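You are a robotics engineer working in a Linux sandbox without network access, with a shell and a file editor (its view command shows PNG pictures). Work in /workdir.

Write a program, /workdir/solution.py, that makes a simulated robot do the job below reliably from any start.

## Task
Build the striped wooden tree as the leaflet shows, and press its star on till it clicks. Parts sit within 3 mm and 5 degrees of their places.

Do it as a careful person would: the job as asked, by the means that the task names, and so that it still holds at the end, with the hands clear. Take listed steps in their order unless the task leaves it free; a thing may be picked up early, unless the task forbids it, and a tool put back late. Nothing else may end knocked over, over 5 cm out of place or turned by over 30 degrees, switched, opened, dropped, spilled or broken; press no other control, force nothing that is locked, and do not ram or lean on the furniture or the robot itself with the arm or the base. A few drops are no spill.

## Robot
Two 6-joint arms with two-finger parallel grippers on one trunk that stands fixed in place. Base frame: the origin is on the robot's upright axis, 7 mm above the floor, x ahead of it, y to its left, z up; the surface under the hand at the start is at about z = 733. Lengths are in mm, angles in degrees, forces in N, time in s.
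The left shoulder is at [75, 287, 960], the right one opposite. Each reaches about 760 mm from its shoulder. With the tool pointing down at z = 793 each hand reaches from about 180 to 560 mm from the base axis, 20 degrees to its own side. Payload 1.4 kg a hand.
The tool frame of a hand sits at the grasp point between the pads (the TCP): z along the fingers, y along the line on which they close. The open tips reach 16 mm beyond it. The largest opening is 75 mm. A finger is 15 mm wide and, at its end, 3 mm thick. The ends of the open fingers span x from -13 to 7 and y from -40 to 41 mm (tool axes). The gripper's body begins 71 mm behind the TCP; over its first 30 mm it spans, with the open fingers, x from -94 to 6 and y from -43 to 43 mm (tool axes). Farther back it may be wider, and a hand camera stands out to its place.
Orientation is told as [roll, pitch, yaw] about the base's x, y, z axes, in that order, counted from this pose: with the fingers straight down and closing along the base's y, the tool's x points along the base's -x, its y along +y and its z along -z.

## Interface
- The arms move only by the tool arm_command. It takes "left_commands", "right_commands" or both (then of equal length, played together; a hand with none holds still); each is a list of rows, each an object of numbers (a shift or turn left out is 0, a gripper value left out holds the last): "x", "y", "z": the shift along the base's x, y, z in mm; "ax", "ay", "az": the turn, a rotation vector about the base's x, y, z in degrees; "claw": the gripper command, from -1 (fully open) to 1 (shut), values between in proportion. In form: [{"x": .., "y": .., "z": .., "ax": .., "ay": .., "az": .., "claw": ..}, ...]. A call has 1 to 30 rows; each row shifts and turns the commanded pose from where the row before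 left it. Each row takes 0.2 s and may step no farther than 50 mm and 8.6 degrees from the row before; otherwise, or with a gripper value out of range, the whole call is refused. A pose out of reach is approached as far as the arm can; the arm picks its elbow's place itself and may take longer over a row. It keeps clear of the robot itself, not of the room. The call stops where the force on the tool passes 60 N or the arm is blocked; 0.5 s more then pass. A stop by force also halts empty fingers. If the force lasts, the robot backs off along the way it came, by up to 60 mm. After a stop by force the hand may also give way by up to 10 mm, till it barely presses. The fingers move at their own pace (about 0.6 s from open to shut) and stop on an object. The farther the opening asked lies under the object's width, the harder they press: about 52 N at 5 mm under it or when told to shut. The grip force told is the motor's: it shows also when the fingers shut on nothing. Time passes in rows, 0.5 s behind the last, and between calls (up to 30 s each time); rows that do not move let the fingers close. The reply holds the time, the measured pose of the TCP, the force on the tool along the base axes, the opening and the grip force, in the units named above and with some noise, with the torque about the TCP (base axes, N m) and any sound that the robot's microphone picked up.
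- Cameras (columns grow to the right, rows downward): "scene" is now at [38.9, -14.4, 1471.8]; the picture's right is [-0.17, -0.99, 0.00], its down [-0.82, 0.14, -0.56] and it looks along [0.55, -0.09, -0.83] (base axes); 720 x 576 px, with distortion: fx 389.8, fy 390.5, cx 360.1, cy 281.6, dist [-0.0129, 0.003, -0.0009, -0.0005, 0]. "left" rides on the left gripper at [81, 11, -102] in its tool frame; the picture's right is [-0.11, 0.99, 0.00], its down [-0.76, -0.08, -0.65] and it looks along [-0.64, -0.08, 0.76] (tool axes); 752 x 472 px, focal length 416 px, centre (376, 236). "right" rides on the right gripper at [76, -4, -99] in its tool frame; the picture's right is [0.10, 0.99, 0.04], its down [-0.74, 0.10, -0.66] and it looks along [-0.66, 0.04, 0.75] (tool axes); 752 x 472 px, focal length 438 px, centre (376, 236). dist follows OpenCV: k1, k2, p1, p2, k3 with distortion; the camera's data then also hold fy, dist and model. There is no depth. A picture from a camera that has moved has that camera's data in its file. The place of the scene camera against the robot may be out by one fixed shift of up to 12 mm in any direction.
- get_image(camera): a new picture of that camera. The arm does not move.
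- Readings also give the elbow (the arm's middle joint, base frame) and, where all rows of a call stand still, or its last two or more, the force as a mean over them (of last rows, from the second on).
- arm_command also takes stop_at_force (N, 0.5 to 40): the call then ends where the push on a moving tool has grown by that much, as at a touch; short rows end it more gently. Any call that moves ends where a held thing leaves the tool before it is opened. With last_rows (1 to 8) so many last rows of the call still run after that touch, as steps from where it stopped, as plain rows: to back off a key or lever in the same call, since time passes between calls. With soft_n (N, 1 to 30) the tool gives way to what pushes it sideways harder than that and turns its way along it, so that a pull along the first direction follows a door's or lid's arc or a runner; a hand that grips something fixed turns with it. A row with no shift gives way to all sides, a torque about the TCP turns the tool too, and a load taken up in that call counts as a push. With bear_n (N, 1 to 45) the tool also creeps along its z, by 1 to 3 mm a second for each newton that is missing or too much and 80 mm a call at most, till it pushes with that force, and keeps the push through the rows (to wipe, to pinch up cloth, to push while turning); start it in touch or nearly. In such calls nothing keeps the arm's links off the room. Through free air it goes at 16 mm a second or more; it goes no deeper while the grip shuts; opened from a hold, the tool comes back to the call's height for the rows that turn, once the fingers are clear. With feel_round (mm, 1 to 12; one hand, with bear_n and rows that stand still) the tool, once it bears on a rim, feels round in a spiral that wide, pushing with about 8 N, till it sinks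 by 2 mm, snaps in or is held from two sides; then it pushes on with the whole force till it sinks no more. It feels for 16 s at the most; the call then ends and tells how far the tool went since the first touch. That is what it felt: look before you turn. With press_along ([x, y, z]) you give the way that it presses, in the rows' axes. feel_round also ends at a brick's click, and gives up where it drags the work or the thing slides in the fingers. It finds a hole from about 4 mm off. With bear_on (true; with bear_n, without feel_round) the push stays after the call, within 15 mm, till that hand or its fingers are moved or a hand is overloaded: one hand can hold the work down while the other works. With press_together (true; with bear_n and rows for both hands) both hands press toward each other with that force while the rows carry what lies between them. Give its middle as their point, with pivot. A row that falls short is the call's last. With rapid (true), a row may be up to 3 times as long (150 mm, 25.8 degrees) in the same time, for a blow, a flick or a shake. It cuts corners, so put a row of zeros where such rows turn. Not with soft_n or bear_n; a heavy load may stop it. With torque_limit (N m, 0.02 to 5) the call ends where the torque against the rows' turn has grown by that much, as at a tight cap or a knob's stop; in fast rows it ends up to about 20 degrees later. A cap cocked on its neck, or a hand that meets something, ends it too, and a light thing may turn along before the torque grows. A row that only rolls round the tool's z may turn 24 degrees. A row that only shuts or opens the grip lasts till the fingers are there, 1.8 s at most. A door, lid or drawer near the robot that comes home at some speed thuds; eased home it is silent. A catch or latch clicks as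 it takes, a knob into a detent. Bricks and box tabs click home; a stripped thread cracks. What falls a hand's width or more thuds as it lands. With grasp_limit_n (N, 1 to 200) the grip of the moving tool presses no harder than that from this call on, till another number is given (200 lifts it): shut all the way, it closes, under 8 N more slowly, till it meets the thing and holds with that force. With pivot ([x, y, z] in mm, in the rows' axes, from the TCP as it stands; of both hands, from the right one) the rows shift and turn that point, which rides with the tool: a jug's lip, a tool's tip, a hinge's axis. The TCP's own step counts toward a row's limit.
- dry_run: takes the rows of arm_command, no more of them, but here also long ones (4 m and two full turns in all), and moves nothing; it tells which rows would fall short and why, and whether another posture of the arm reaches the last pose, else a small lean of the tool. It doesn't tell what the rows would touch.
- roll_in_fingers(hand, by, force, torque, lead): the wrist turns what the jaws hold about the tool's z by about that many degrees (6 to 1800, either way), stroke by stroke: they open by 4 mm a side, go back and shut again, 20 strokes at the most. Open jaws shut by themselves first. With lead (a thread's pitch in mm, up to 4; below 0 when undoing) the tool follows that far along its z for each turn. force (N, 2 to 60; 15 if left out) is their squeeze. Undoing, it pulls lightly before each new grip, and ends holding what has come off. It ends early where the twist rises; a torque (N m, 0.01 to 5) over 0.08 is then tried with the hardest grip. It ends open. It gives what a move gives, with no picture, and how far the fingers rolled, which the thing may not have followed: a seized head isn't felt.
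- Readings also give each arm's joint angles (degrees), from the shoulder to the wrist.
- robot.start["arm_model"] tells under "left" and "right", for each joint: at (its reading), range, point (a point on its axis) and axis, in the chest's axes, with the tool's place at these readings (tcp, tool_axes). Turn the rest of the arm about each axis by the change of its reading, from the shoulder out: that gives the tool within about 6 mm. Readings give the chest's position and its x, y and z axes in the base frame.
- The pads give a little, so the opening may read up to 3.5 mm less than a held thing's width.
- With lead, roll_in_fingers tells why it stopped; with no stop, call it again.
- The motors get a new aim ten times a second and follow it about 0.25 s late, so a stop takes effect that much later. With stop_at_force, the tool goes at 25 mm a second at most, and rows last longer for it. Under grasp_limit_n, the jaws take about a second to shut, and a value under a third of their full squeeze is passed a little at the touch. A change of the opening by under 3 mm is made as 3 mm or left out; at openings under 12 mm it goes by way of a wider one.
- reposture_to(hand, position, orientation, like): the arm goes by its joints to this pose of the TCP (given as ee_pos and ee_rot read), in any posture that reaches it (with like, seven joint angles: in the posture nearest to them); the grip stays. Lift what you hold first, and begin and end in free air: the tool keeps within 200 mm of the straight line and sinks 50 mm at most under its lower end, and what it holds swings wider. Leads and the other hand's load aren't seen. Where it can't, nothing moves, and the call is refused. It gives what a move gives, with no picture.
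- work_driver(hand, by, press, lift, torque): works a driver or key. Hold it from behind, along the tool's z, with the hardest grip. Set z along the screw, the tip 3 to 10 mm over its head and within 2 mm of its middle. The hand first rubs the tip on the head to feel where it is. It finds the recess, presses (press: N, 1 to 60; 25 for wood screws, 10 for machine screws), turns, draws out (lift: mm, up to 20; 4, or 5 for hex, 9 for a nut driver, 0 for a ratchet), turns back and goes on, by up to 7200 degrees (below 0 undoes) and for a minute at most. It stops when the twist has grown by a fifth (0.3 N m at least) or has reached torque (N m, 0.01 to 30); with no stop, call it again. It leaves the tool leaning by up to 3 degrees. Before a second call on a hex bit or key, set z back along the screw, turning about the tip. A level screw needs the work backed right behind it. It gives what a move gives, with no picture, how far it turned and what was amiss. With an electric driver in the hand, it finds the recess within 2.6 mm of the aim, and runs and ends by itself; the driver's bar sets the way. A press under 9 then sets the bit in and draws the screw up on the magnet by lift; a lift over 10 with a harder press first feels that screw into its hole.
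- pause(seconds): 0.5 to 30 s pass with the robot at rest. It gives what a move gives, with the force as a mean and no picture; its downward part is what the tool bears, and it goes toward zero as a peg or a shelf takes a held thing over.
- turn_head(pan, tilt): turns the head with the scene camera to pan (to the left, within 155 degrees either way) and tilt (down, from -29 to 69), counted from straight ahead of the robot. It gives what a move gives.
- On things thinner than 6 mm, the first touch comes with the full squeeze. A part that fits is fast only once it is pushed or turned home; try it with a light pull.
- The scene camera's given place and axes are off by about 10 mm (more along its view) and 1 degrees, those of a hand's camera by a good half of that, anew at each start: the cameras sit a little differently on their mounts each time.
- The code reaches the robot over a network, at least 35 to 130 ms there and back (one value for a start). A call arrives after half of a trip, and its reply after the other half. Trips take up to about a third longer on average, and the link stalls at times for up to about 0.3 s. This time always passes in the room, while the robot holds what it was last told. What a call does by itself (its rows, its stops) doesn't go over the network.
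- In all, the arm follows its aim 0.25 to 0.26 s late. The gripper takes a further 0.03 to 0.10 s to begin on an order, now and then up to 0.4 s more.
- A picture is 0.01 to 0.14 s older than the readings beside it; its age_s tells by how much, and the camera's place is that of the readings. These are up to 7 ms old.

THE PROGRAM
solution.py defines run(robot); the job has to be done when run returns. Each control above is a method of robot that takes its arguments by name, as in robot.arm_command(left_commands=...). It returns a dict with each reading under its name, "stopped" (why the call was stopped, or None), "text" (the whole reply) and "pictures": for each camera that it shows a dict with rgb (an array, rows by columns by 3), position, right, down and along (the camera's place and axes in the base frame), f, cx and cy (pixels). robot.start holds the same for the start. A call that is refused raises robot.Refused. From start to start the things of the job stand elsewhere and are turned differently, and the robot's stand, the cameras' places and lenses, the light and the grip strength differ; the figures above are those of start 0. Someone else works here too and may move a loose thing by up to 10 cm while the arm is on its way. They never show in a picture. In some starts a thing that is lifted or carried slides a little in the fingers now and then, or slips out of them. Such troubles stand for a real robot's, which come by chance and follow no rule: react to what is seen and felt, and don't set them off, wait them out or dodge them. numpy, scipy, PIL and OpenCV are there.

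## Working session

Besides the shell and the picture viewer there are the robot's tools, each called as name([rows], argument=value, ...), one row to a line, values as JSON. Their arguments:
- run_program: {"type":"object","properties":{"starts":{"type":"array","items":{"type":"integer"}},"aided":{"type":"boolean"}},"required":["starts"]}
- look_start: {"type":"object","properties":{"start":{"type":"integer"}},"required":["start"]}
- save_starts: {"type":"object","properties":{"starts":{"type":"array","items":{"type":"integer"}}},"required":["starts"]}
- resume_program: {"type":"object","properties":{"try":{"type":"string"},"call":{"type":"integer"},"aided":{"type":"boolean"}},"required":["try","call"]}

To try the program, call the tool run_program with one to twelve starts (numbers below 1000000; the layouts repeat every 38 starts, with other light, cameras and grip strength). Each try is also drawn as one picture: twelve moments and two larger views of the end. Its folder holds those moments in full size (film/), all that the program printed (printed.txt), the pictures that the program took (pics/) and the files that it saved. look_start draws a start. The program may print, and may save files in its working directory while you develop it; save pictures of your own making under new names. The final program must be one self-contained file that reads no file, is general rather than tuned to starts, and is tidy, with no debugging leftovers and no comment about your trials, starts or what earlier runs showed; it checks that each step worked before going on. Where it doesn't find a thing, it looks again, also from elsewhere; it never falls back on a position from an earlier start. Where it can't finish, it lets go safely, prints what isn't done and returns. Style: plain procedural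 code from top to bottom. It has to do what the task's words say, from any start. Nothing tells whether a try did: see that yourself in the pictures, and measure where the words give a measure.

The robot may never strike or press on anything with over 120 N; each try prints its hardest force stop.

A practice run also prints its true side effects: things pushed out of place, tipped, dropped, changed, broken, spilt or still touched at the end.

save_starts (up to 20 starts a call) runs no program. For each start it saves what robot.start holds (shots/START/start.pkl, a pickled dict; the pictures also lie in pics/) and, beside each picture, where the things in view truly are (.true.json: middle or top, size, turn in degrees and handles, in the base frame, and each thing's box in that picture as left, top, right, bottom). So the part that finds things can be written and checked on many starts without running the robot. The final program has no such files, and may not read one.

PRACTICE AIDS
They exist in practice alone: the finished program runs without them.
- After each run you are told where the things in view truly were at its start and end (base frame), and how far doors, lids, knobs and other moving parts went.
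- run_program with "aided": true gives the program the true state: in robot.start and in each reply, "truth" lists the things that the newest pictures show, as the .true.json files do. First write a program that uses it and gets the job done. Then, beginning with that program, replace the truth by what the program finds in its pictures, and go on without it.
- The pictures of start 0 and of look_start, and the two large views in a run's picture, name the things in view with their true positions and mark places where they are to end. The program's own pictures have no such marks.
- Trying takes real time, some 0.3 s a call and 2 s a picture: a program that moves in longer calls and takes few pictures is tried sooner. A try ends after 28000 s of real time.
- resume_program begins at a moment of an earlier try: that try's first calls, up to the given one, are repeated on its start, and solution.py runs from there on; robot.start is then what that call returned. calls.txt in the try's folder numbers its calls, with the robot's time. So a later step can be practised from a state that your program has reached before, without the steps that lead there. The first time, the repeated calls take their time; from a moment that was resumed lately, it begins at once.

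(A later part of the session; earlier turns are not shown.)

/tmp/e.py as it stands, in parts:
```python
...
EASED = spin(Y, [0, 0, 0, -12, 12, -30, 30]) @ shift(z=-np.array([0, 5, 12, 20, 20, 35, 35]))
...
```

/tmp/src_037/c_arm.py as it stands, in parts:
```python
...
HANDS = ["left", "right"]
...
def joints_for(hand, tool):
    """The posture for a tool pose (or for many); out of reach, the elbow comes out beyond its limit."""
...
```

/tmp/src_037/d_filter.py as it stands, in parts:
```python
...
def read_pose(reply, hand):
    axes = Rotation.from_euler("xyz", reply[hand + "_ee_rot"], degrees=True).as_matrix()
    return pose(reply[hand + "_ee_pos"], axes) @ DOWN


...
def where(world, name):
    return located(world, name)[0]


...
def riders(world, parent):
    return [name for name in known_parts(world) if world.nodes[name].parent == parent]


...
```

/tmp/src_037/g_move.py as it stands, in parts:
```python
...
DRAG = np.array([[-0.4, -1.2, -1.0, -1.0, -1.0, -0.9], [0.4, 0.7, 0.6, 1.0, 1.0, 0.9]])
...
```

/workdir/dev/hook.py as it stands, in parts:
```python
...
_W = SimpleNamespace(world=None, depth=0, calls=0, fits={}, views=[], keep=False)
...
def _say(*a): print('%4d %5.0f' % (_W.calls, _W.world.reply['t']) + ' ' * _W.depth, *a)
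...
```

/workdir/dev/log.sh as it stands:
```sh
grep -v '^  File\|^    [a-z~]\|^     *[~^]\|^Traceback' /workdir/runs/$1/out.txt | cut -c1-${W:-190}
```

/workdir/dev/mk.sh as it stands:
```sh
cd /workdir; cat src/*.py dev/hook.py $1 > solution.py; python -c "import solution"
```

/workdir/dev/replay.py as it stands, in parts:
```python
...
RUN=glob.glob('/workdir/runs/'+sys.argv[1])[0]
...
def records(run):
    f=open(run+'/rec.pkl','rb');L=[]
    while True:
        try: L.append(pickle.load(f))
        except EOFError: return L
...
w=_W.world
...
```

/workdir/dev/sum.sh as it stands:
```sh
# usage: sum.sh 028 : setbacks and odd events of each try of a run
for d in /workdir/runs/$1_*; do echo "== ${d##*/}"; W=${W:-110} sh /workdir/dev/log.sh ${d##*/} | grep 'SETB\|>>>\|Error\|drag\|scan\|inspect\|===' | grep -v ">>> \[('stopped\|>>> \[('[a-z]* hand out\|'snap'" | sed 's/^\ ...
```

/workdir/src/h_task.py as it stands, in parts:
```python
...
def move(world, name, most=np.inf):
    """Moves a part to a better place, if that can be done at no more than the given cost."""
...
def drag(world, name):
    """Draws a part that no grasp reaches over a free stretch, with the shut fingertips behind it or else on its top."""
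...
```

```bash
cd /workdir && grep -c EASED src/*.py; cat > dev/x_ease.py <<'EOF'
# forces drags and eased set-downs, then runs the whole job
_adv = advance
_done = set()
def advance(w, name):
    global EASED
    if name not in _done and name not in w.missing and w.stand is not None and not any(riders(w, x) for x in HANDS):
        _done.add(name)
        if name in ('red', 'cream', 'pink'):
            _say('=== DRAG', name, where(w, name)[:2, 3]); _say('=== DRAGGED', drag(w, name)); return
        if name in ('trunk', 'green', 'teal', 'purple', 'blue'):
            e = {'trunk': 2, 'green': 3, 'teal': 4, 'purple': 5, 'blue': 6}[name]
            keep = EASED; EASED = EASED[[e] + list(range(7))]
            try: _say('=== EASED', name, e); move(w, name)
            finally: EASED = keep
            return
    return _adv(w, name)
EOF
sh dev/mk.sh dev/x_ease.py
```

```text
src/a_geom.py:0
src/b_shapes.py:0
src/c_arm.py:0
src/d_filter.py:0
src/e_vision.py:0
src/f_plan.py:0
src/f_qgrasp.py:1
src/g_move.py:0
src/h_task.py:1
```

run_program(starts=[345,346])

```text
start 345: the program ran to its end; ended at 1207 s after 648 calls; force stops 0; side effects: none; picture: runs/039_start345/film.png
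truly, at the start (base frame, mm): tree foot middle [491.0, 149.0, 840.0], turned 54.0 degrees; tree trunk middle [359.0, 128.0, 756.0], turned 68.0 degrees; green tree slat middle [393.0, 311.0, 752.0], turned -78.0 degrees; red tree slat middle [441.0, -226.0, 752.0], turned 12.0 degrees; teal tree slat middle [397.0, -51.0, 752.0], turned -77.0 degrees; orange tree slat middle [230.0, 136.0, 750.0], turned 99.0 degrees; cream tree slat middle [503.0, 293.0, 752.0], turned 4.0 degrees; purple tree slat middle [244.0, -135.0, 751.0], turned 106.0 degrees; blue tree slat middle [329.0, 266.0, 752.0], turned -65.0 degrees; pink tree slat middle [308.0, -232.0, 752.0], turned 79.0 degrees; tree star middle [317.0, 25.0, 775.0], turned 102.0 degrees; tree parts board middle [387.0, 95.0, 745.0], turned -88.0 degrees
truly, at the end (base frame, mm): tree foot middle [440.0, 81.0, 840.0], turned 37.0 degrees; tree trunk middle [440.0, 81.0, 778.0], turned -143.0 degrees; green tree slat middle [440.0, 81.0, 799.0], turned 37.0 degrees; red tree slat middle [440.0, 81.0, 815.0], turned 37.0 degrees; teal tree slat middle [440.0, 80.0, 832.0], turned -143.0 degrees; orange tree slat middle [440.0, 81.0, 849.0], turned 37.0 degrees; cream tree slat middle [440.0, 81.0, 866.0], turned 37.0 degrees; purple tree slat middle [440.0, 81.0, 883.0], turned 37.0 degrees; blue tree slat middle [440.0, 81.0, 899.0], turned 37.0 degrees; pink tree slat middle [440.0, 81.0, 916.0], turned -142.0 degrees; tree star middle [440.0, 81.0, 958.0], turned -141.0 degrees
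The tree is built and its star has clicked on.

start 346: the program ran to its end; ended at 1266 s after 678 calls; force stops 0; side effects: none; picture: runs/039_start346/film.png
truly, at the start (base frame, mm): tree foot middle [549.0, 86.0, 841.0], turned -177.0 degrees; tree trunk middle [440.0, 48.0, 750.0], turned -115.0 degrees; green tree slat middle [512.0, 268.0, 746.0], turned -89.0 degrees; red tree slat middle [389.0, -226.0, 746.0], turned -64.0 degrees; teal tree slat middle [623.0, -307.0, 746.0], turned -105.0 degrees; orange tree slat middle [354.0, 237.0, 746.0], turned 94.0 degrees; cream tree slat middle [570.0, 261.0, 746.0], turned 96.0 degrees; purple tree slat middle [375.0, -328.0, 746.0], turned 179.0 degrees; blue tree slat middle [458.0, 278.0, 746.0], turned 50.0 degrees; pink tree slat middle [595.0, -125.0, 746.0], turned -104.0 degrees; tree star middle [427.0, -69.0, 771.0], turned 79.0 degrees
truly, at the end (base frame, mm): tree foot middle [529.0, 36.0, 841.0], turned 179.0 degrees; green tree slat middle [529.0, 36.0, 796.0], turned 0.0 degrees; red tree slat middle [529.0, 36.0, 814.0], turned -1.0 degrees; teal tree slat middle [529.0, 36.0, 832.0], turned 179.0 degrees; orange tree slat middle [529.0, 36.0, 850.0], turned 179.0 degrees; cream tree slat middle [529.0, 36.0, 868.0], turned 179.0 degrees; purple tree slat middle [529.0, 36.0, 886.0], turned 179.0 degrees; blue tree slat middle [529.0, 36.0, 904.0], turned 179.0 degrees; pink tree slat middle [529.0, 36.0, 922.0], turned 179.0 degrees; tree star middle [529.0, 36.0, 966.0], turned 179.0 degrees
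The tree is built and its star has clicked on.
```

```bash
cd /workdir && N=40 sh dev/sum.sh 039; for r in 039_start345 039_start346; do W=150 sh dev/log.sh $r | awk '/=== DRAG /{f=1} f&&/===|slid|search|settled|SETB/{print} /search scene/{f=0}'; done
```

```text
== 039_start345
  60 === EASED trunk 2
 124 === EASED green 3
 184 === DRAG red [ 450.7 -226.5]
 184 drag red
 197 === DRAGGED True
 242 === EASED teal 4
 357 === DRAG cream [507.5 294.8]
 357 drag cream
 373 === DRAGGED True
 421 === EASED purple 5
 477 === EASED blue 6
 556 === DRAG pink [ 316.2 -231.9]
 556 drag pink
 567 === DRAGGED True
== 039_start346
  50 === EASED trunk 2
 108 === EASED green 3
 169 ! the green part does not show in its place
 173 inspect_tree green
 178 === DRAG red [ 389.8 -221.5]
 178 drag red
 190 === DRAGGED True
 198 ! the red part lies elsewhere than was thought
 207 ! the red part lies elsewhere than was thought
 213 ! the red part lies elsewhere than was thought
 219 ! the red part lies elsewhere than was thought
 226 ! the red part lies elsewhere than was thought
 271 === EASED teal 4
 364 === DRAG cream [570.5 260.5]
 364 drag cream
 386 === DRAGGED True
 428 === EASED purple 5
 497 === EASED blue 6
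 561 === DRAG pink [ 596.6 -125.8]
 561 drag pink
 577 === DRAGGED True
 184   349 === DRAG red [ 450.7 -226.5]
 192   365   slid [ 1.2  1.2  1.6  0.2 -0.2 -0.1] F [1.3, -0.7, 0.7]
 194   366   settled right True [-0.6  0.5  0.6 -0.1  0.4 -0. ]
 195   368  slid [ 1.1  0.8  1.3  0.2 -0.1 -0. ] F [-0.4, 0.0, 1.0]
 196   374  slid [ 1.8  2.7  5.2  0.7 -0.1 -0.2] F [-1.8, -0.8, 0.4]
 197   376 === DRAGGED True
 201   384 search scene red True (array([ 461.5, -266.3,  736.1]), 8, 1)
 357   658 === DRAG cream [507.5 294.8]
 364   673   slid [-1.4  1.3  1.4  0.1  0.   0. ] F [-0.6, 1.1, 1.2]
 369   679   settled left True [ 0.9 -0.   1.4  0.  -0.4 -0. ]
 370   680  slid [-1.  -0.5 -0.4 -0.1 -0.2  0. ] F [0.6, 0.2, 0.7]
 372   688  slid [ 0.2 -3.  -2.4 -0.1 -0.2 -0.3] F [2.0, 0.1, -1.3]
 373   691 === DRAGGED True
 376   698 search scene cream True (array([450.3, 301.8, 737. ]), 13, 7)
 556  1031 === DRAG pink [ 316.2 -231.9]
 563  1046   slid [-1.7  0.8 -1.5  0.1  0.4  0.3] F [0.3, -0.2, 0.8]
 564  1046   settled right True [-1.1 -0.8 -0.7  0.   0.1  0.2]
 565  1048  slid [-1.9  0.  -0.6  0.1  0.3  0.1] F [0.0, -0.1, 0.2]
 566  1053  slid [-1.8 -0.6 -0.4  0.2  0.1  0.1] F [-0.3, -0.4, 0.5]
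 567  1056 === DRAGGED True
 570  1061 search scene pink True (array([ 371.3, -228.7,  736.8]), 91, 3)
 178   340 === DRAG red [ 389.8 -221.5]
 185   354   slid [-0.7  1.8  0.5  0.   0.2  0.4] F [0.4, 0.4, 0.9]
 187   355   settled right True [ 0.4  0.6  1.3 -1.2 -0.1  0.2]
 188   357  slid [-0.2  0.   0.3  0.1 -0.4 -0. ] F [0.1, 0.0, 1.2]
 189   363  slid [-21.3   1.9   2.5   0.2   4.7   1.3] F [-4.5, -1.1, 3.6]
 190   366 === DRAGGED True
 193   371 search scene red True (array([ 425.9, -216.8,  738.8]), 113, 0)
 364   702 === DRAG cream [570.5 260.5]
 372   719   slid [ 0.8  1.4  4.1  0.1 -0.3  0.1] F [0.7, 0.2, 0.4]
 382   730   settled left True [ 1.   0.1 -1.6  0.9 -0.2  0. ]
 383   731  slid [ 1.3 -0.6  3.5 -0.1 -0.2 -0. ] F [-0.2, -0.4, 0.9]
 385   739  slid [15.6  5.5  6.7  1.1 -3.1  0.5] F [4.2, 0.7, 1.7]
 386   741 === DRAGGED True
 389   749 search scene cream True (array([527.3, 236.5, 738.1]), 88, 1)
 561  1048 === DRAG pink [ 596.6 -125.8]
 569  1065   slid [ 0.7 -2.   1.2  0.1  0.3  0. ] F [-4.9, -0.7, 0.7]
 573  1069   settled right True [-0.5 -0.5  1.  -0.7  0.4 -0.5]
 574  1070  slid [-0.2 -1.5  2.  -0.1 -0.3 -0.1] F [-0.7, -0.4, 0.4]
 576  1079  slid [13.8  4.9  9.   1.1 -3.4  0. ] F [3.1, 0.1, 0.0]
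 577  1082 === DRAGGED True
 580  1087 search scene pink True (array([ 549. , -137.7,  738.1]), 93, 1)
```

```bash
cd /workdir; W=170 sh dev/log.sh 039_start346 | awk '$1>=160 && $1<=245' | grep -v 'fingers\|Trying'; cat dev/raw.py
```

```text
 160   298  look left 4 green:0.93/0 inhand [-72.1  -0.1  18.1] post [ 0.6 -0.3 -8.6 -0.1 -0.7  0.1]
 161   298  look right 6 green:0.99/1 inhand [-71.5  -0.1  18.1] post [-0.1 -0.5 -8.7 -0.  -0.7 -0. ]
 161   298  lead_down left green
 162   301   slid [ 0.1  0.2  2.7  0.  -0.4  0.1] F [-0.8, 0.9, 0.3]
 163   303   slid [-0.1 -0.2  1.4  0.1 -0.2  0.1] F [0.1, -0.2, 1.1]
 164   306   slid [ 0.   0.3  0.1  0.1 -0.2  0.1] F [-0.2, -0.1, 1.1]
 165   308   slid [-0.5 -0.3  0.2  0.2 -0.2  0.1] F [-0.9, 0.7, 0.8]
 165   308  let_go left green
 167   312  forget green
 168   312  look right 4 !trunk:0.08/0 
 168   312  forget green
 169   312  look left 4 !green:1.00/78 !foot:0.12/1 !trunk:0.10/5 
 169   312  forget green
 169   312  SETBACK the green part does not show in its place
 173   324 look scene 8 !green:0.32/24 !foot:0.32/14 !trunk:0.21/0 
 173   324 search scene foot True (array([530.5,  40.3, 738.5]), -1, 0)
 173   324 inspect_tree green
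 176   333  look left 4 !pink:0.22/2 !star:0.34/1 !trunk:0.44/1 
 178   340 look scene 10  
 178   340 === DRAG red [ 389.8 -221.5]
 178   340 drag red
 178   340  approach right red
 181   347   look right 3  
 184   351   look right 3  
 185   354   slid [-0.7  1.8  0.5  0.   0.2  0.4] F [0.4, 0.4, 0.9]
 186   354   look right 1  
 187   355   settled right True [ 0.4  0.6  1.3 -1.2 -0.1  0.2]
 188   357  slid [-0.2  0.   0.3  0.1 -0.4 -0. ] F [0.1, 0.0, 1.2]
 189   363  slid [-21.3   1.9   2.5   0.2   4.7   1.3] F [-4.5, -1.1, 3.6]
 190   366  forget red
 190   366 === DRAGGED True
 193   371 look scene 9  
 193   371 search scene red True (array([ 425.9, -216.8,  738.8]), 113, 0)
 193   371 approach left red
 197   381  forget red
 198   381  look left 4  
 198   381  search left red True (array([ 435.5, -236. ,  735.2]), 115, 6)
 198   381  SETBACK the red part lies elsewhere than was thought
 202   392 look scene 9 !red:0.15/2 
 202   392 search scene red True (array([ 426.3, -218.1,  738.8]), 113, 1)
 202   392 approach left red
 206   402  forget red
 207   402  look left 4  
 207   402  search left red True (array([ 436.7, -239. ,  734.2]), 115, 6)
 207   402  SETBACK the red part lies elsewhere than was thought
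 210   411 look scene 10  
 210   411 approach right red
 213   416  look right 3  
 213   416  SETBACK the red part lies elsewhere than was thought
 215   420 look scene 10  
 215   420 approach left red
 219   431  look left 4 !red:0.62/50 
 219   431  search left red True (array([ 437.4, -240.8,  733.5]), 115, 6)
 219   431  SETBACK the red part lies elsewhere than was thought
 222   441 look scene 9 !red:0.34/2 
 222   441 search scene red True (array([ 426.3, -221.3,  738.8]), 113, 1)
 222   441 approach left red
 225   452  forget red
 226   452  look left 4  
 226   452  search left red True (array([ 436.6, -241. ,  734.3]), 116, 6)
 226   452  SETBACK the red part lies elsewhere than was thought
 230   462 look scene 9 !red:0.17/3 
 230   462 search scene red True (array([ 426.6, -222.6,  738.6]), 113, 0)
 230   462 approach right red
 232   467  forget red
 233   467  look right 3  
 233   467  search right red True (array([ 426.3, -222.8,  738.6]), 113, 1)
 236   474  look right 5  
 237   477  slid [-2.2  0.3 -0.2  0.2  0.2 -0.3] F [-0.1, 0.3, 0.1]
 238   477  look right 4  
 239   478  settled right True [-1.2  0.1  0.2  0.3  0.   0.1]
 241   482 slid [-1.8 -1.7 -3.7 -0.4  0.7  0.1] F [-0.1, 0.3, -2.0]
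 242   482 look right 3 red:0.97/2 inhand [61.7 -0.2 17.6]
 244   483 look scene 8 red:1.00/3 inhand [62.6 -0.2 17.8]
 244   483 thread right red
 244   483  line_up right red
# usage: raw.py run calls... : raw pictures of these calls
exec(open('/workdir/dev/load.py').read())
RUN=glob.glob('/workdir/runs/'+sys.argv[1])[0]
f=open(RUN+'/rec.pkl','rb');L=[]
while True:
    try: L.append(pickle.load(f))
    except EOFError: break
pics=sorted(glob.glob(RUN+'/pics/*.png'),key=lambda p:int(os.path.basename(p).split('_')[0]))[3:]
idx=[i for i,(n,k,v) in enumerate(L) if n=='get_image']; ims=[]
for c in map(int,sys.argv[2:]):
    p=pics[idx.index(c)]; im=cv2.imread(p); im=im if 'scene' in p else im[::-1,::-1].copy()
    cv2.putText(im,str(c),(5,22),0,.8,(0,255,255),2); ims.append(im)
sheet(ims,2 if len(ims)==4 else min(3,len(ims)),'/workdir/dev/a.png',float(os.environ.get('S',.6)))
```

```bash
cd /workdir && cat src/e_vision.py
```

```text
# ---------------------------------------------------------------- pictures

FAR = 5000.0
PALE = 0.26
# Outlines of a finger (two ends, the way outward, the number of samples), y counted from its pad.
FINGER_EDGES = [((-47.35, 1.99, -31.46), (-18.2, 0.18, 0.8), (0, -1, 0), 20),
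                ((-4, 0, 15.04), (2, 0, 15), (0, -1, 1), 5),
                ((5.52, 0.64, 14.83), (5.85, 1.79, 15.06), (0, 0, 1), 3),
                ((5.85, 3.04, 13.01), (5.88, 6.38, -6), (0, 1, 0), 10),
                ((6.07, 7.43, -12.49), (6.18, 20.8, -44.89), (0, 1, 0), 24)]
RACK_EDGE = ((6, -10, -64), (6, -27, -64), (0, 0, 1), 10)
PLATFORM_TILES = grid(range(-136, 137, 68), range(-408, 409, 68), [850])[:, None] + grid((-34, 34), (-34, 34), (-8, 8))


def project(shot, points):
    """Pixels of points that are given in the camera's frame."""
    depth = np.maximum(points[..., Z], 5.0)
    x, y = points[..., X] / depth, points[..., Y] / depth
    if "dist" in shot:
        k1, k2, p1, p2, k3 = shot["dist"][:5]
        r = np.minimum(x * x + y * y, 3)
        bulge = 1 + r * (k1 + r * (k2 + r * k3))
        x, y = (x * bulge + 2 * p1 * x * y + p2 * (r + 2 * x * x),
                y * bulge + 2 * p2 * x * y + p1 * (r + 2 * y * y))
    return np.stack([shot["f"] * x + shot["cx"], shot.get("fy", shot["f"]) * y + shot["cy"]], -1)


def pixels_of(world, view, points):
    return project(view.shot, carried(inverse(where(world, view.eye)), points))


def spot_under(world, view, pixel, height):
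    """The point at that height which a pixel shows."""
    ray = np.array([0, 0, 100.0])
    for _ in range(8):
        ray[:2] += (pixel - project(view.shot, ray)) * 100 / view.shot["f"]
    eye = where(world, view.eye)
    ray = eye[:3, :3] @ ray
    return eye[:3, 3] + ray * (height - eye[Z, 3]) / min(ray[Z], -1)


def values_at(image, pixels):
    """The image's values at rows of pixels, 0 outside it."""
    return cv2.remap(image, np.float32(pixels)[None], None, cv2.INTER_NEAREST)[0]


def paint(image, pixels, value):
    hull = cv2.convexHull(np.int32(np.clip(pixels, -9000, 9000).round()))
    cv2.fillConvexPoly(image, hull, float(value))


def robot_cover(world, view):
    """For each pixel, the depth from which on the robot hides what is there."""
    to_eye = inverse(where(world, view.eye))
    bodies = list(carried(to_eye, PLATFORM_TILES))
    circle = np.c_[np.cos(np.arange(12) * np.pi / 6), np.sin(np.arange(12) * np.pi / 6)]
    for hand in HANDS:
        frames = [to_eye @ frame for frame in true_links(world, hand, world.arms[hand].joints)]
        bodies += [carried(frames[-1], body) for body in hand_bodies(world.arms[hand].opening)]
        if hand != view.camera:
            for middle, radius in zip(*link_balls(frames, ROUGH_HAND[3:] * [1, 1, 1, 0.7])):
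                across = np.linalg.svd(middle[None])[2][1:]
                bodies.append(middle + radius * circle @ across)
    cover = np.full(view.image.shape[:2], FAR, np.float32)
    for body in sorted(bodies, key=lambda body: -body[:, Z].min()):
        if body[:, Z].min() > 10:
            paint(cover, project(view.shot, body), body[:, Z].min())
    cover[[0, -1]] = cover[:, [0, -1]] = 0
    return cv2.erode(cover, np.ones((7, 7)))


def board_area(world, view, margin):
    """The pixels that show the board, or the table within a margin round it (less on the leaflet's side)."""
    deep, wide = BOARD_HALF * world.scale
    points = grid(np.linspace(-deep - margin, deep + min(margin, 45 + 60 * world.setbacks), 12),
                  np.linspace(-wide - margin, wide + margin, 24), [world.level])
    points = carried(inverse(where(world, view.eye)) @ world.board, points)
    area = np.zeros(view.cover.shape, np.uint8)
    if (points[:, Z] > 30).any():
        paint(area, project(view.shot, points[points[:, Z] > 30]), 1)
    return area > 0


def tones(image, grey):
    """Hue, saturation and brightness on a log scale, against a grey of the same camera."""
    red, green, blue = cv2.split(np.log((cv2.GaussianBlur(image, (0, 0), 0.8) + 8) / np.float32(grey + 8)))
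    warm, lime = red - (green + blue) / 2, 0.866 * (green - blue)
    return np.degrees(np.arctan2(lime, warm)), np.hypot(warm, lime), np.maximum(np.maximum(red, green), blue)


def likeness(view, colour):
    """For each pixel, from 0 to 1, how well it suits a colour."""
    if colour not in view.likeness:
        hue, tolerance, vivid = colour
        hues, saturation, brightness = view.tones
        off = abs((hues - hue + 180) % 360 - 180)
        suits = ramp(off, tolerance + 4, tolerance - 4) * ramp(saturation, 0.35 * vivid, 0.6 * vivid)
        if vivid < PALE:
            suits = np.maximum(suits, ramp(view.image.max(-1), 235, 250))
        view.likeness[colour] = np.float32(suits * ramp(saturation, 2.2 * vivid, 1.7 * vivid))
    return view.likeness[colour]


def colour_in(view, name, area):
    """The shade that a part has in an area of the picture, with a narrower tolerance."""
    hue, _, vivid = COLOURS[name]
    area = area & (likeness(view, COLOURS[name]) > 0.3)
    if area.sum() < 10:
        return COLOURS[name]
    return (hue + np.median((view.tones[0][area] - hue + 180) % 360 - 180), 8 + 3 / vivid,
            np.sqrt(vivid * np.median(view.tones[1][area])))


def find_board(world, view):
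    """Fits the grey board's rectangle in a plan of the table that is made from the picture."""
    cell = 5.0
    xs, ys = np.arange(-100, 1000, cell), np.arange(-750, 750, cell)
    points = grid(xs, ys, [world.level]).reshape(len(xs), len(ys), 3)
    pixels = np.float32(pixels_of(world, view, points))
    plan = cv2.remap(view.image, pixels, None, cv2.INTER_LINEAR)
    free = cv2.remap(view.cover, pixels, None, cv2.INTER_NEAREST) == FAR
    patches = [free & (length(points[..., :2] - spot) < 70) for spot in grid((330, 410, 490), (-130, 130))]
    best = 0.3
    for patch in filter(np.any, patches):
        _, saturation, brightness = tones(plan, np.median(plan[patch], 0))
        alike = ramp(saturation, 0.2, 0.1) * ramp(abs(brightness + 0.1), 0.6, 0.4)
        gain = cv2.GaussianBlur(np.float32((alike - 0.5) * free), (0, 0), 3)
        for yaw in np.arange(-60, 60, 1.5):
            stencil = np.zeros((161, 181), np.float32)
            paint(stencil, carried(spin(Z, yaw), ring(*2 * BOARD_HALF, 0))[:, [Y, X]] / cell + [90, 80], 1)
            border = cv2.dilate(stencil, np.ones((21, 21))) - stencil
            scores = cv2.matchTemplate(gain, stencil / stencil.sum() - border / border.sum(), cv2.TM_CCORR)
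            _, score, _, (column, row) = cv2.minMaxLoc(scores)
            if score > best:
                best, world.board = score, shift(xs[row + 80], ys[column + 90]) @ spin(Z, yaw)
    return world.board is not None


def take_view(world, camera):
    """A new picture with what is needed to find parts in it; None if the board's grey is unknown."""
    shot = world.robot.get_image(camera=camera)["pictures"][camera]
    view = SimpleNamespace(camera=camera, eye=camera + " camera", shot=shot,
                           image=np.float32(shot["rgb"]), likeness={})
    if camera in HANDS:
        arm = world.arms[camera]
        note_joints(world, camera, joints_for(camera, given_pose(shot) @ inverse(arm.bracket)))
        if arm.finger_fits < 3 and arm.opening > WIDEST - 3:
            arm.finger_fits += fit_fingers(world, view)
    else:
        world.head = given_pose(shot)
    view.cover = robot_cover(world, view)
    if world.board is None and not find_board(world, view):
        return None
    bare = board_area(world, view, -15) & (view.cover == FAR) & (outlines(world, view, known_parts(world)) == 0)
    if bare.sum() > 3000:
        world.greys[camera] = np.median(view.image[bare][::7], 0)
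    if camera not in world.greys:
        return None
    view.tones = tones(view.image, world.greys[camera])
    view.ceiling = gain_ceiling(world, view)
    return view


def outlines(world, view, names):
    image = np.zeros(view.cover.shape, np.uint8)
    for name in names:
        frame = seen_from(world, view.eye, name)[0]
        for body in SHAPES[name].bodies:
            points = carried(frame, body * world.scale)
            if points[:, Z].min() > 10:
                paint(image, project(view.shot, points), 1)
    return image


# ---------------------------------------------------------------- fitting edges

def solids(name, frame, scale):
    """The planes that bound each convex piece of a part, in the camera's frame."""
    return [(planes * [1, 1, 1, scale]) @ inverse(frame) for planes in SHAPES[name].planes]


def hidden(points, pieces):
    result = np.zeros(len(points), bool)
    for planes in pieces:
        slope = points @ planes[:, :3].T
        cut = -(planes[:, 3] + 0.15) / np.where(abs(slope) < 1e-9, 1e-9, slope)
        result |= np.where(slope < 0, cut, 0).max(1) < np.minimum(np.where(slope >= 0, cut, 1).min(1), 1)
    return result


def edge_samples(view, name, frame, scale, others):
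    """Points on the visible edges of a part, with their pixels and outward normals in the picture."""
    shape = SHAPES[name]
    ends, faces = shape.edges[:, :2] * scale, shape.edges[:, 2:]
    sight = unit(ends.mean(1) - inverse(frame)[:3, 3])
    facing = -(faces * sight[:, None]).sum(-1)
    rim = facing.min(1) < 0
    outward = faces.sum(1)
    grazed = unit(np.cross(ends[:, 1] - ends[:, 0], sight))
    grazed = np.where(rim[:, None], grazed * np.sign((grazed * outward).sum(1))[:, None], unit(outward))
    corner = outward / np.maximum(1 + (faces[:, 0] * faces[:, 1]).sum(1), 0.4)[:, None]
    rounding = (grazed - corner) * shape.rounding[:, None]

    in_camera = carried(frame, ends)
    run = np.diff(project(view.shot, in_camera), axis=1)[:, 0]
    span = length(run)
    usable = (facing.max(1) > 0) & (rim | (facing.min(1) > 0.15)) & (in_camera[..., Z].min(1) > 20) & (span > 3)
    counts = np.where(usable, np.minimum(span / 2, 1.6 * span ** 0.65), 0).astype(int)
    edge = np.repeat(np.arange(len(ends)), counts)
    share = (np.arange(len(edge)) - (np.cumsum(counts) - counts)[edge] + 0.5) / counts[edge]
    share = (1 + share * (span[edge] - 2)) / span[edge]
    points = ends[edge, 0] + share[:, None] * (ends[edge, 1] - ends[edge, 0])
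    if len(points) < 8:
        return None
    in_camera = carried(frame, points)
    pixels = project(view.shot, in_camera)
    normals = unit(run[edge])[:, ::-1] * [-1, 1]
    normals *= np.sign(((project(view.shot, carried(frame, points + outward[edge])) - pixels) * normals).sum(1)
                       + 1e-9)[:, None]
    open_to_view = ~hidden(in_camera, solids(name, frame, scale) + others)
    shown = open_to_view & (values_at(view.cover, pixels) > in_camera[:, Z])
    if (shown & rim[edge]).sum() < 8:
        return None
    return SimpleNamespace(points=(points + rounding[edge])[shown] / scale, pixels=pixels[shown],
                           normals=normals[shown], rim=rim[edge][shown], share=shown[open_to_view].mean())


def find_edges(view, own, samples, reach):
    """For each sample, the likeliest edge along its normal, and how far that can be trusted."""
    steps = np.arange(-reach - 3, reach + 3.1, 0.5)
    lines = np.float32(samples.pixels[:, None] + steps[:, None] * samples.normals[:, None])
    along = np.float32(samples.normals[:, None, ::-1] * [-1.2, 1.2])
    profile = sum(cv2.remap(view.image, lines + k * along, None, cv2.INTER_CUBIC, borderMode=cv2.BORDER_REPLICATE)
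                  for k in (-1, 0, 1)) / 3
    colour = cv2.remap(own, lines, None, cv2.INTER_LINEAR)
    inside, outside = np.maximum(colour[:, :-12], colour[:, 3:-9]), np.minimum(colour[:, 12:], colour[:, 9:-3])
    suits = np.where(samples.rim[:, None], (0.15 + inside) * (1.25 - outside), np.maximum(inside, colour[:, 12:]) + 0.1)
    contrast = length(profile[:, 7:-3] - profile[:, 3:-7])
    middle = contrast[:, 1:-1]
    peaks = (middle >= contrast[:, :-2]) & (middle > contrast[:, 2:])
    score = np.sqrt(middle) * suits * np.exp(-0.7 * (steps[6:-6] / reach) ** 2) * peaks
    row, best = np.arange(len(score)), score.argmax(1)
    before, peak, after = (contrast[row, best + k] for k in range(3))
    offset = steps[6:-6][best] + 0.25 * (before - after) / np.minimum(before - 2 * peak + after, -1e-6)
    trust = ramp(peak, 5, 25) * (score[row, best] > 0) * ramp(suits[row, best], 0.1, 0.5)
    return samples.pixels + np.where(trust > 0, offset, 0)[:, None] * samples.normals, trust


def pixel_slopes(shot, frame, points, normals):
    """How far points move along image normals with a step of their frame and with a percent of scale."""
    pixels = project(shot, carried(frame, points))
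    pull = np.stack([((project(shot, carried(frame, points + 0.01 * axis)) - pixels) * normals).sum(1)
                     for axis in np.eye(3)], 1) / 0.01
    return pixels, np.c_[pull, np.radians(np.cross(points, pull)), (pull * points).sum(1) / 100]


def fit_edges(view, own, sample, frame, scale, doubt, step, reaches):
    """Moves a pose and a scale, within their doubt, till the sampled edges lie on the picture's."""
    stiffness = np.zeros((8, 8))
    stiffness[:7, :7], stiffness[7, 7] = inverse(doubt), 1 / 0.3 ** 2
    step = np.r_[step, 0]
    for reach in reaches:
        samples = sample(nudged(frame, step), scale * (1 + step[6] / 100))
        if samples is None:
            return None
        found, trust = find_edges(view, own, samples, reach)
        for tolerance in (reach / 2, reach / 3, reach / 4):
            fit = SimpleNamespace(frame=nudged(frame, step), scale=scale * (1 + step[6] / 100), step=step[:7])
            pixels, slopes = pixel_slopes(view.shot, fit.frame, samples.points * fit.scale, samples.normals)
            slopes = np.c_[slopes, samples.rim]
            misses = ((pixels - found) * samples.normals).sum(1) + step[7] * samples.rim
            weights = trust / (1 + (misses / tolerance) ** 2) / (0.3 * reach) ** 2
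            curvature, gradient = slopes.T @ (slopes * weights[:, None]), slopes.T @ (weights * misses)
            swell = step[7]
            step = step - np.linalg.solve(curvature + stiffness, gradient + stiffness @ step)
    # The last unknown is the swelling of the outline by blur; it is left free.
    leak = curvature[:7, 7] / (curvature[7, 7] + stiffness[7, 7])
    fit.curvature = curvature[:7, :7] - np.outer(leak, curvature[7, :7])
    fit.gradient = gradient[:7] - leak * (gradient[7] + stiffness[7, 7] * swell)
    fit.surprise = fit.step @ stiffness[:7, :7] @ fit.step
    met = ramp(trust, 0, 0.3) * ramp(abs(misses), 1.5, 0.8)
    normals = samples.normals[samples.rim]
    fit.support = eigvalsh(normals.T @ (normals * met[samples.rim, None]) + np.eye(2), normals.T @ normals + np.eye(2))[0]
    fit.met, fit.share, fit.samples = met, samples.share, samples
    return fit


def merit(fit):
    """From 0 to 1, how much of the outline and of all edges a fit has met."""
    return (fit.support + fit.met.mean()) / 2 if fit else 0


def credit(fit):
    """A fit's merit, less the more it departs from what was expected."""
    return merit(fit) - fit.surprise / 110 if fit else -np.inf


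def blunted(fit, floor):
    """The fit, made no surer than a floor of doubt allows."""
    softer = inverse(np.eye(7) + fit.curvature @ floor)
    fit.curvature, fit.gradient = softer @ fit.curvature, softer @ fit.gradient
    return fit


def fit_fingers(world, view):
    """Finds how a hand's camera sits on its bracket from the outline of the open fingers."""
    half = np.array([0, world.arms[view.camera].opening / 2, 0])
    rows = [np.hstack([(np.linspace(first, last, count) + half), np.tile(np.subtract(last, first), (count, 1)),
                       np.tile(outward, (count, 1))]) * np.tile([1, side, 1], 3)
            for side, edges in ((1, FINGER_EDGES), (-1, FINGER_EDGES + [RACK_EDGE]))
            for first, last, outward, count in edges]
    points, along, outward = np.split(np.vstack(rows), 3, axis=1)

    def sample(frame, _):
        pixels, ahead, beside = (project(view.shot, carried(frame, points + 0.01 * way)) for way in (0, along, outward))
        normals = unit(ahead - pixels)[:, ::-1] * [-1, 1]
        normals *= np.sign(((beside - pixels) * normals).sum(1))[:, None]
        shown = ((pixels > 3) & (pixels + 4 < view.image.shape[1::-1])).all(1)
        return SimpleNamespace(points=points[shown], pixels=pixels[shown], normals=normals[shown],
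                               rim=shown[shown], share=shown.mean())

    frame, slope = seen_from(world, view.eye, view.camera)
    on_fingers = grid([6], (-half[Y] - 5, half[Y] + 5), range(-40, -15, 2))
    dark = np.median(values_at(view.image, project(view.shot, carried(frame, on_fingers))), 0)
    _, saturation, brightness = tones(view.image, dark)
    own = np.float32(ramp(saturation, 0.2, 0.1) * ramp(brightness, 0.5, 0.25))
    floor = np.diag([0.4, 0.3, 0.4, 0.4, 0.4, 0.4, 0.01]) ** 2
    doubt = floor + np.pad(slope @ world.cov @ slope.T, (0, 1))
    for start in grid((0, -14, 14), (0, -7, 7), (0, -7, 7)):
        fit = fit_edges(view, own, sample, frame, 1.0, doubt, np.pad(start @ frame[:3, :3], (0, 4)), (24, 16, 8, 5, 3, 2))
        if fit.support > 0.7:
            break
    else:
        return False
    fit.scale = world.scale
    fit.curvature[6] = fit.curvature[:, 6] = fit.gradient[6] = 0
    absorb(world, view.eye, view.camera, blunted(fit, floor))
    return True


# ---------------------------------------------------------------- finding and following parts

def colour_gain(world, view, name):
    """Above 0 where a pixel speaks for a part (with what rides on it), below 0 where against."""
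    group = [name] + riders(world, name)
    gain = np.max([likeness(view, world.colours[member]) for member in group], 0) - np.float32(0.5)
    if world.nodes[name].parent is None:
        gain = np.minimum(gain, view.ceiling)
        gain[outlines(world, view, [other for other in known_parts(world) if other not in group]) > 0] *= 0.2
    return gain * (view.cover == FAR)


def gain_ceiling(world, view):
    """How much a pixel may speak for a loose part: less off the board, and nothing where it looks like the table."""
    on_board = board_area(world, view, -8)
    ceiling = np.where(on_board, 0.5, 0.35 * board_area(world, view, 160))
    table = board_area(world, view, 50) & ~board_area(world, view, 15) & (view.cover == FAR)
    if table.any():
        hue, vivid = np.median(view.tones[0][table]), np.median(view.tones[1][table])
        ceiling[~on_board & (abs(view.tones[0] - hue) < 8) & (abs(view.tones[1] - vivid) < 0.18)] = 0
    return np.float32(ceiling)


def best_overlay(world, view, name, frame, gain, reach):
    """Slides a part's outline over the colour gain; gives the best score and its shift in pixels."""
    members = [(name, frame)] + [(rider, frame @ world.nodes[rider].pose) for rider in riders(world, name)]
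    pieces = [project(view.shot, carried(at, body * world.scale)) for member, at in members
              for body in SHAPES[member].bodies]
    size = np.array(gain.shape[::-1])
    low = np.clip(np.vstack(pieces).min(0), -reach, size).astype(int) - 6
    high = np.clip(np.vstack(pieces).max(0), 0, size + reach).astype(int) + 7
    fine = np.zeros(3 * (high - low)[::-1], np.float32)
    for piece in pieces:
        paint(fine, 3 * (piece - low) + 1, 1)
    inner = cv2.resize(fine, None, fx=1 / 3, fy=1 / 3, interpolation=cv2.INTER_AREA)
    border = cv2.dilate(inner, np.ones((9, 9))) - inner
    stencil = 1.3 * inner / max(inner.sum(), 1) - 0.7 * border / max(border.sum(), 1)
    window = cv2.warpAffine(gain, np.c_[np.eye(2), reach - low], tuple(map(int, high - low + 2 * reach)))
    scores = cv2.matchTemplate(window, np.float32(stencil), cv2.TM_CCORR)
    away = np.linspace(-1, 1, 2 * reach + 1) ** 2
    _, score, _, corner = cv2.minMaxLoc(scores - 0.02 * (away + away[:, None]))
    return score, np.array(corner) - reach


def fit_part(world, view, name):
    """Fits a part near where it is expected; None if too little of it would show."""
    frame, slope = seen_from(world, view.eye, name)
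    to_eye = inverse(where(world, view.eye))
    others = [piece for other in known_parts(world) if other != name
              for piece in solids(other, to_eye @ where(world, other), world.scale)]

    def sample(at, scale):
        return edge_samples(view, name, at, scale, others)

    samples = sample(frame, world.scale)
    if samples is None or (samples.share < 0.15 and not (name == "foot" and len(samples.points) > 24)):
        return None
    sight = inverse(frame)[:3, 3]
    floor = np.diag([0.15 + 0.2 * length(sight) / view.shot["f"]] * 3 + [0.25, 0.25, 0.25, 0.4]) ** 2
    floor[:3, :3] += np.outer(sight, sight) * 0.003 ** 2
    slope = np.vstack([slope, np.eye(len(world.cov))[SCALE]])
    doubt = slope @ world.cov @ slope.T + floor
    moves = pixel_slopes(view.shot, frame, samples.points, samples.normals)[1]
    blur = np.sqrt(((moves @ doubt) * moves).sum(1).max())
    if samples.share < 0.3 and blur > 12:
        return None
    reaches = (5, 3, 2) if blur < 2.5 else (4, 3, 2, 2) if view.camera == "scene" else (12, 8, 5, 3, 2)
    own = likeness(view, world.colours[name])
    fit = fit_edges(view, own, sample, frame, world.scale, doubt, np.zeros(7), reaches)
    if blur > 2.5 and credit(fit) < 0.83:
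        _, offset = best_overlay(world, view, name, frame, colour_gain(world, view, name), int(min(3 * blur, 90)))
        moves = pixel_slopes(view.shot, frame, np.tile(samples.points.mean(0), (2, 1)), np.eye(2))[1]
        step = doubt @ moves.T @ np.linalg.solve(moves @ doubt @ moves.T + 4 * np.eye(2), offset)
        fit = max(fit, fit_edges(view, own, sample, frame, world.scale, doubt, step, reaches),
                  fit_edges(view, own, sample, frame, world.scale, doubt, np.zeros(7), (3, 3, 2)), key=credit)
    return fit and blunted(fit, floor)


def follow(world, view, name):
    """Corrects the state by one part. True: seen as expected; False: not there; None: too little in sight to tell."""
    fit = fit_part(world, view, name)
    if credit(fit) > 0.53:
        absorb(world, view.eye, name, fit)
        return True
    return False if fit and fit.share > 0.5 else None


def lying(world, name, face):
    """A part at rest on one of its faces, with its middle over the origin."""
    frame = face @ shift(z=-SHAPES[name].size[Z] * world.scale / 2)
    return shift(z=world.level - carried(frame, SHAPES[name].corners * world.scale)[:, Z].min()) @ frame


def lay(world, name, frame, propped=False):
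    """Takes a part to rest on the board, or to be perhaps propped up on something."""
    uneven = [9, 10, 10] if propped else [2, 4, 4] if name in SLATS else [0.2, 0.1, 0.1]
    assume(world, name, None, frame, [12, 12, *uneven, 8])


def faces_for(world, name):
    """The ways in which a part may lie; the first search is for upright parts alone."""
    if name == "foot" or not (world.calibrated or world.setbacks):
        return [np.eye(4)]
    return [np.eye(4), spin(X, 90)] + {"star": [], "trunk": [spin(Y, 90)]}.get(name, [spin(X, 180)])


def guesses_for(world, view, name):
    """Poses (with score and shade) at which a part's outline covers a patch that may have its colour."""
    to_eye = inverse(where(world, view.eye))
    height = world.level + {"foot": 15, "star": 30}.get(name, 10)
    zoom = view.shot["f"] / max(where(world, view.eye)[Z, 3] - height, 150)
    world.colours[name] = COLOURS[name]
    heat = cv2.GaussianBlur(np.maximum(colour_gain(world, view, name), 0), (0, 0), zoom * (24 if name == "foot" else 8))
    rows, columns = np.indices(heat.shape)
    faces, guesses = faces_for(world, name), []
    for _ in range(6):
        _, warmth, _, peak = cv2.minMaxLoc(heat)
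        if warmth < 0.08:
            break
        away = np.hypot(columns - peak[0], rows - peak[1]) / zoom
        reach = SHAPES[name].size[X] / 2 + 10
        heat[away < reach] = 0
        world.colours[name] = colour_in(view, name, away < 12)
        gain = colour_gain(world, view, name)
        spot = shift(*spot_under(world, view, np.array(peak), height)[:2])
        for face in faces:
            turns = spin(Z, np.arange(0, 360 if face[Z, Y] > 0.5 else 180, 10)) @ lying(world, name, face)
            scores, offsets = zip(*(best_overlay(world, view, name, to_eye @ spot @ turned, gain, int(zoom * reach))
                                    for turned in turns))
            for i in np.flatnonzero((scores >= np.roll(scores, 1)) & (scores > np.roll(scores, -1))):
                frame = shift(*spot_under(world, view, peak + offsets[i], height)[:2]) @ turns[i]
                guesses.append((scores[i], frame, world.colours[name]))
    guesses.sort(key=lambda guess: -guess[0])
    return [guess for guess in guesses[:3 + 2 * len(faces)] if guess[0] > max(0.25, 0.7 * guesses[0][0])]


def middle_of(world, name, frame):
    return (frame @ shift(z=SHAPES[name].size[Z] * world.scale / 2))[..., :3, 3]


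def search(world, view, name):
    """Looks for a loose part anywhere on and about the board. From afar, the face it lies on stays in doubt."""
    node, afar = world.nodes[name], view.camera == "scene"
    before = node.parent, node.pose, world.cov.copy(), world.colours[name]
    was_at = np.inf if name in world.missing else middle_of(world, name, where(world, name))
    node.parent, best, choice = None, 0, None
    for (score, frame, colour), propped in itertools.product(
            guesses_for(world, view, name), {False, world.calibrated and not afar and name != "foot"}):
        world.colours[name] = colour
        lay(world, name, frame, propped)
        fit = fit_part(world, view, name)
        score += merit(fit) + 0.04 * (tilt_of(frame) < 1) - 0.06 * propped
        if fit and fit.support > 0.6 and fit.share > 0.4 and score > best:
            best, choice = score, (frame, colour, propped, fit)
    if choice is None or (afar and length(middle_of(world, name, choice[0]) - was_at) < 5):
        node.parent, node.pose, world.cov, world.colours[name] = before
        return choice is not None
    frame, world.colours[name], propped, fit = choice
    lay(world, name, frame, propped)
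    loosen(world, name, [50, 50, 0, 0, 0, 20])
    absorb(world, view.eye, name, fit)
    world.missing.discard(name)
    (world.doubted.add if afar and len(faces_for(world, name)) > 1 else world.doubted.discard)(name)
    return True
```

```bash
cd /workdir && cat > dev/t39.py <<'EOF'
import sys
sys.argv=['x','039_start346','168','169','193','198','202','207']
exec(open('/workdir/dev/replay.py').read())
print(_W.calls)
for h in HANDS: print(h, w.arms[h].joints, w.arms[h].error, w.arms[h].play)
L=records(RUN)
for c in (196,197,206,218,225): print(c, L[c][2]['left_joint angles'], L[c][2]['left_ee_pos'], L[c][2]['left_ee_rot'], joints_for('left',read_pose(L[c][2],'left')), L[c][2]['left_force'])
EOF
python dev/t39.py
```

```text
207
left [-57.   50.6  66.5  36.   85.8 -13.5] [0.3 0.2 0.8 1.4 0.4 5.1] [ 0.   0.2  0.1 -0.  -0.1  0. ]
right [-41.7 -12.4 104.3  76.9  90.7  -0.1] [ 0.1 -0.3  0.3  0.6  1.4  3.5] [ 0. -0. -0. -0. -0. -0.]
196 [57.9, 51.0, 0.0, 65.8, 36.7, 96.1, 17.9] [350.6, -156.2, 834.9] [-3.0, -27.0, -37.9] [-58.   51.   65.8  36.7  83.9 -17.9] [-0.6, -0.8, 0.8]
197 [58.0, 50.9, 0.0, 65.8, 36.6, 96.2, 17.9] [350.3, -156.8, 835.8] [-3.0, -27.1, -37.9] [-58.   50.9  65.8  36.7  83.8 -17.9] [2.0, -1.6, -0.1]
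206 [57.0, 50.7, 0.0, 66.3, 36.2, 94.2, 13.5] [356.1, -151.7, 835.0] [-2.7, -27.0, -41.8] [-57.   50.7  66.4  36.1  85.8 -13.5] [1.6, -1.4, -0.4]
218 [58.6, 53.7, 0.0, 62.2, 38.1, 97.3, 20.5] [350.1, -165.1, 828.9] [-3.1, -26.8, -35.7] [-58.6  53.7  62.2  38.1  82.8 -20.5] [0.4, 1.0, 0.0]
225 [58.9, 52.3, 0.0, 63.7, 38.0, 98.2, 22.9] [347.0, -163.2, 833.3] [-3.4, -26.9, -33.3] [-58.9  52.5  63.5  38.2  81.9 -22.9] [0.9, -0.9, 0.1]
```

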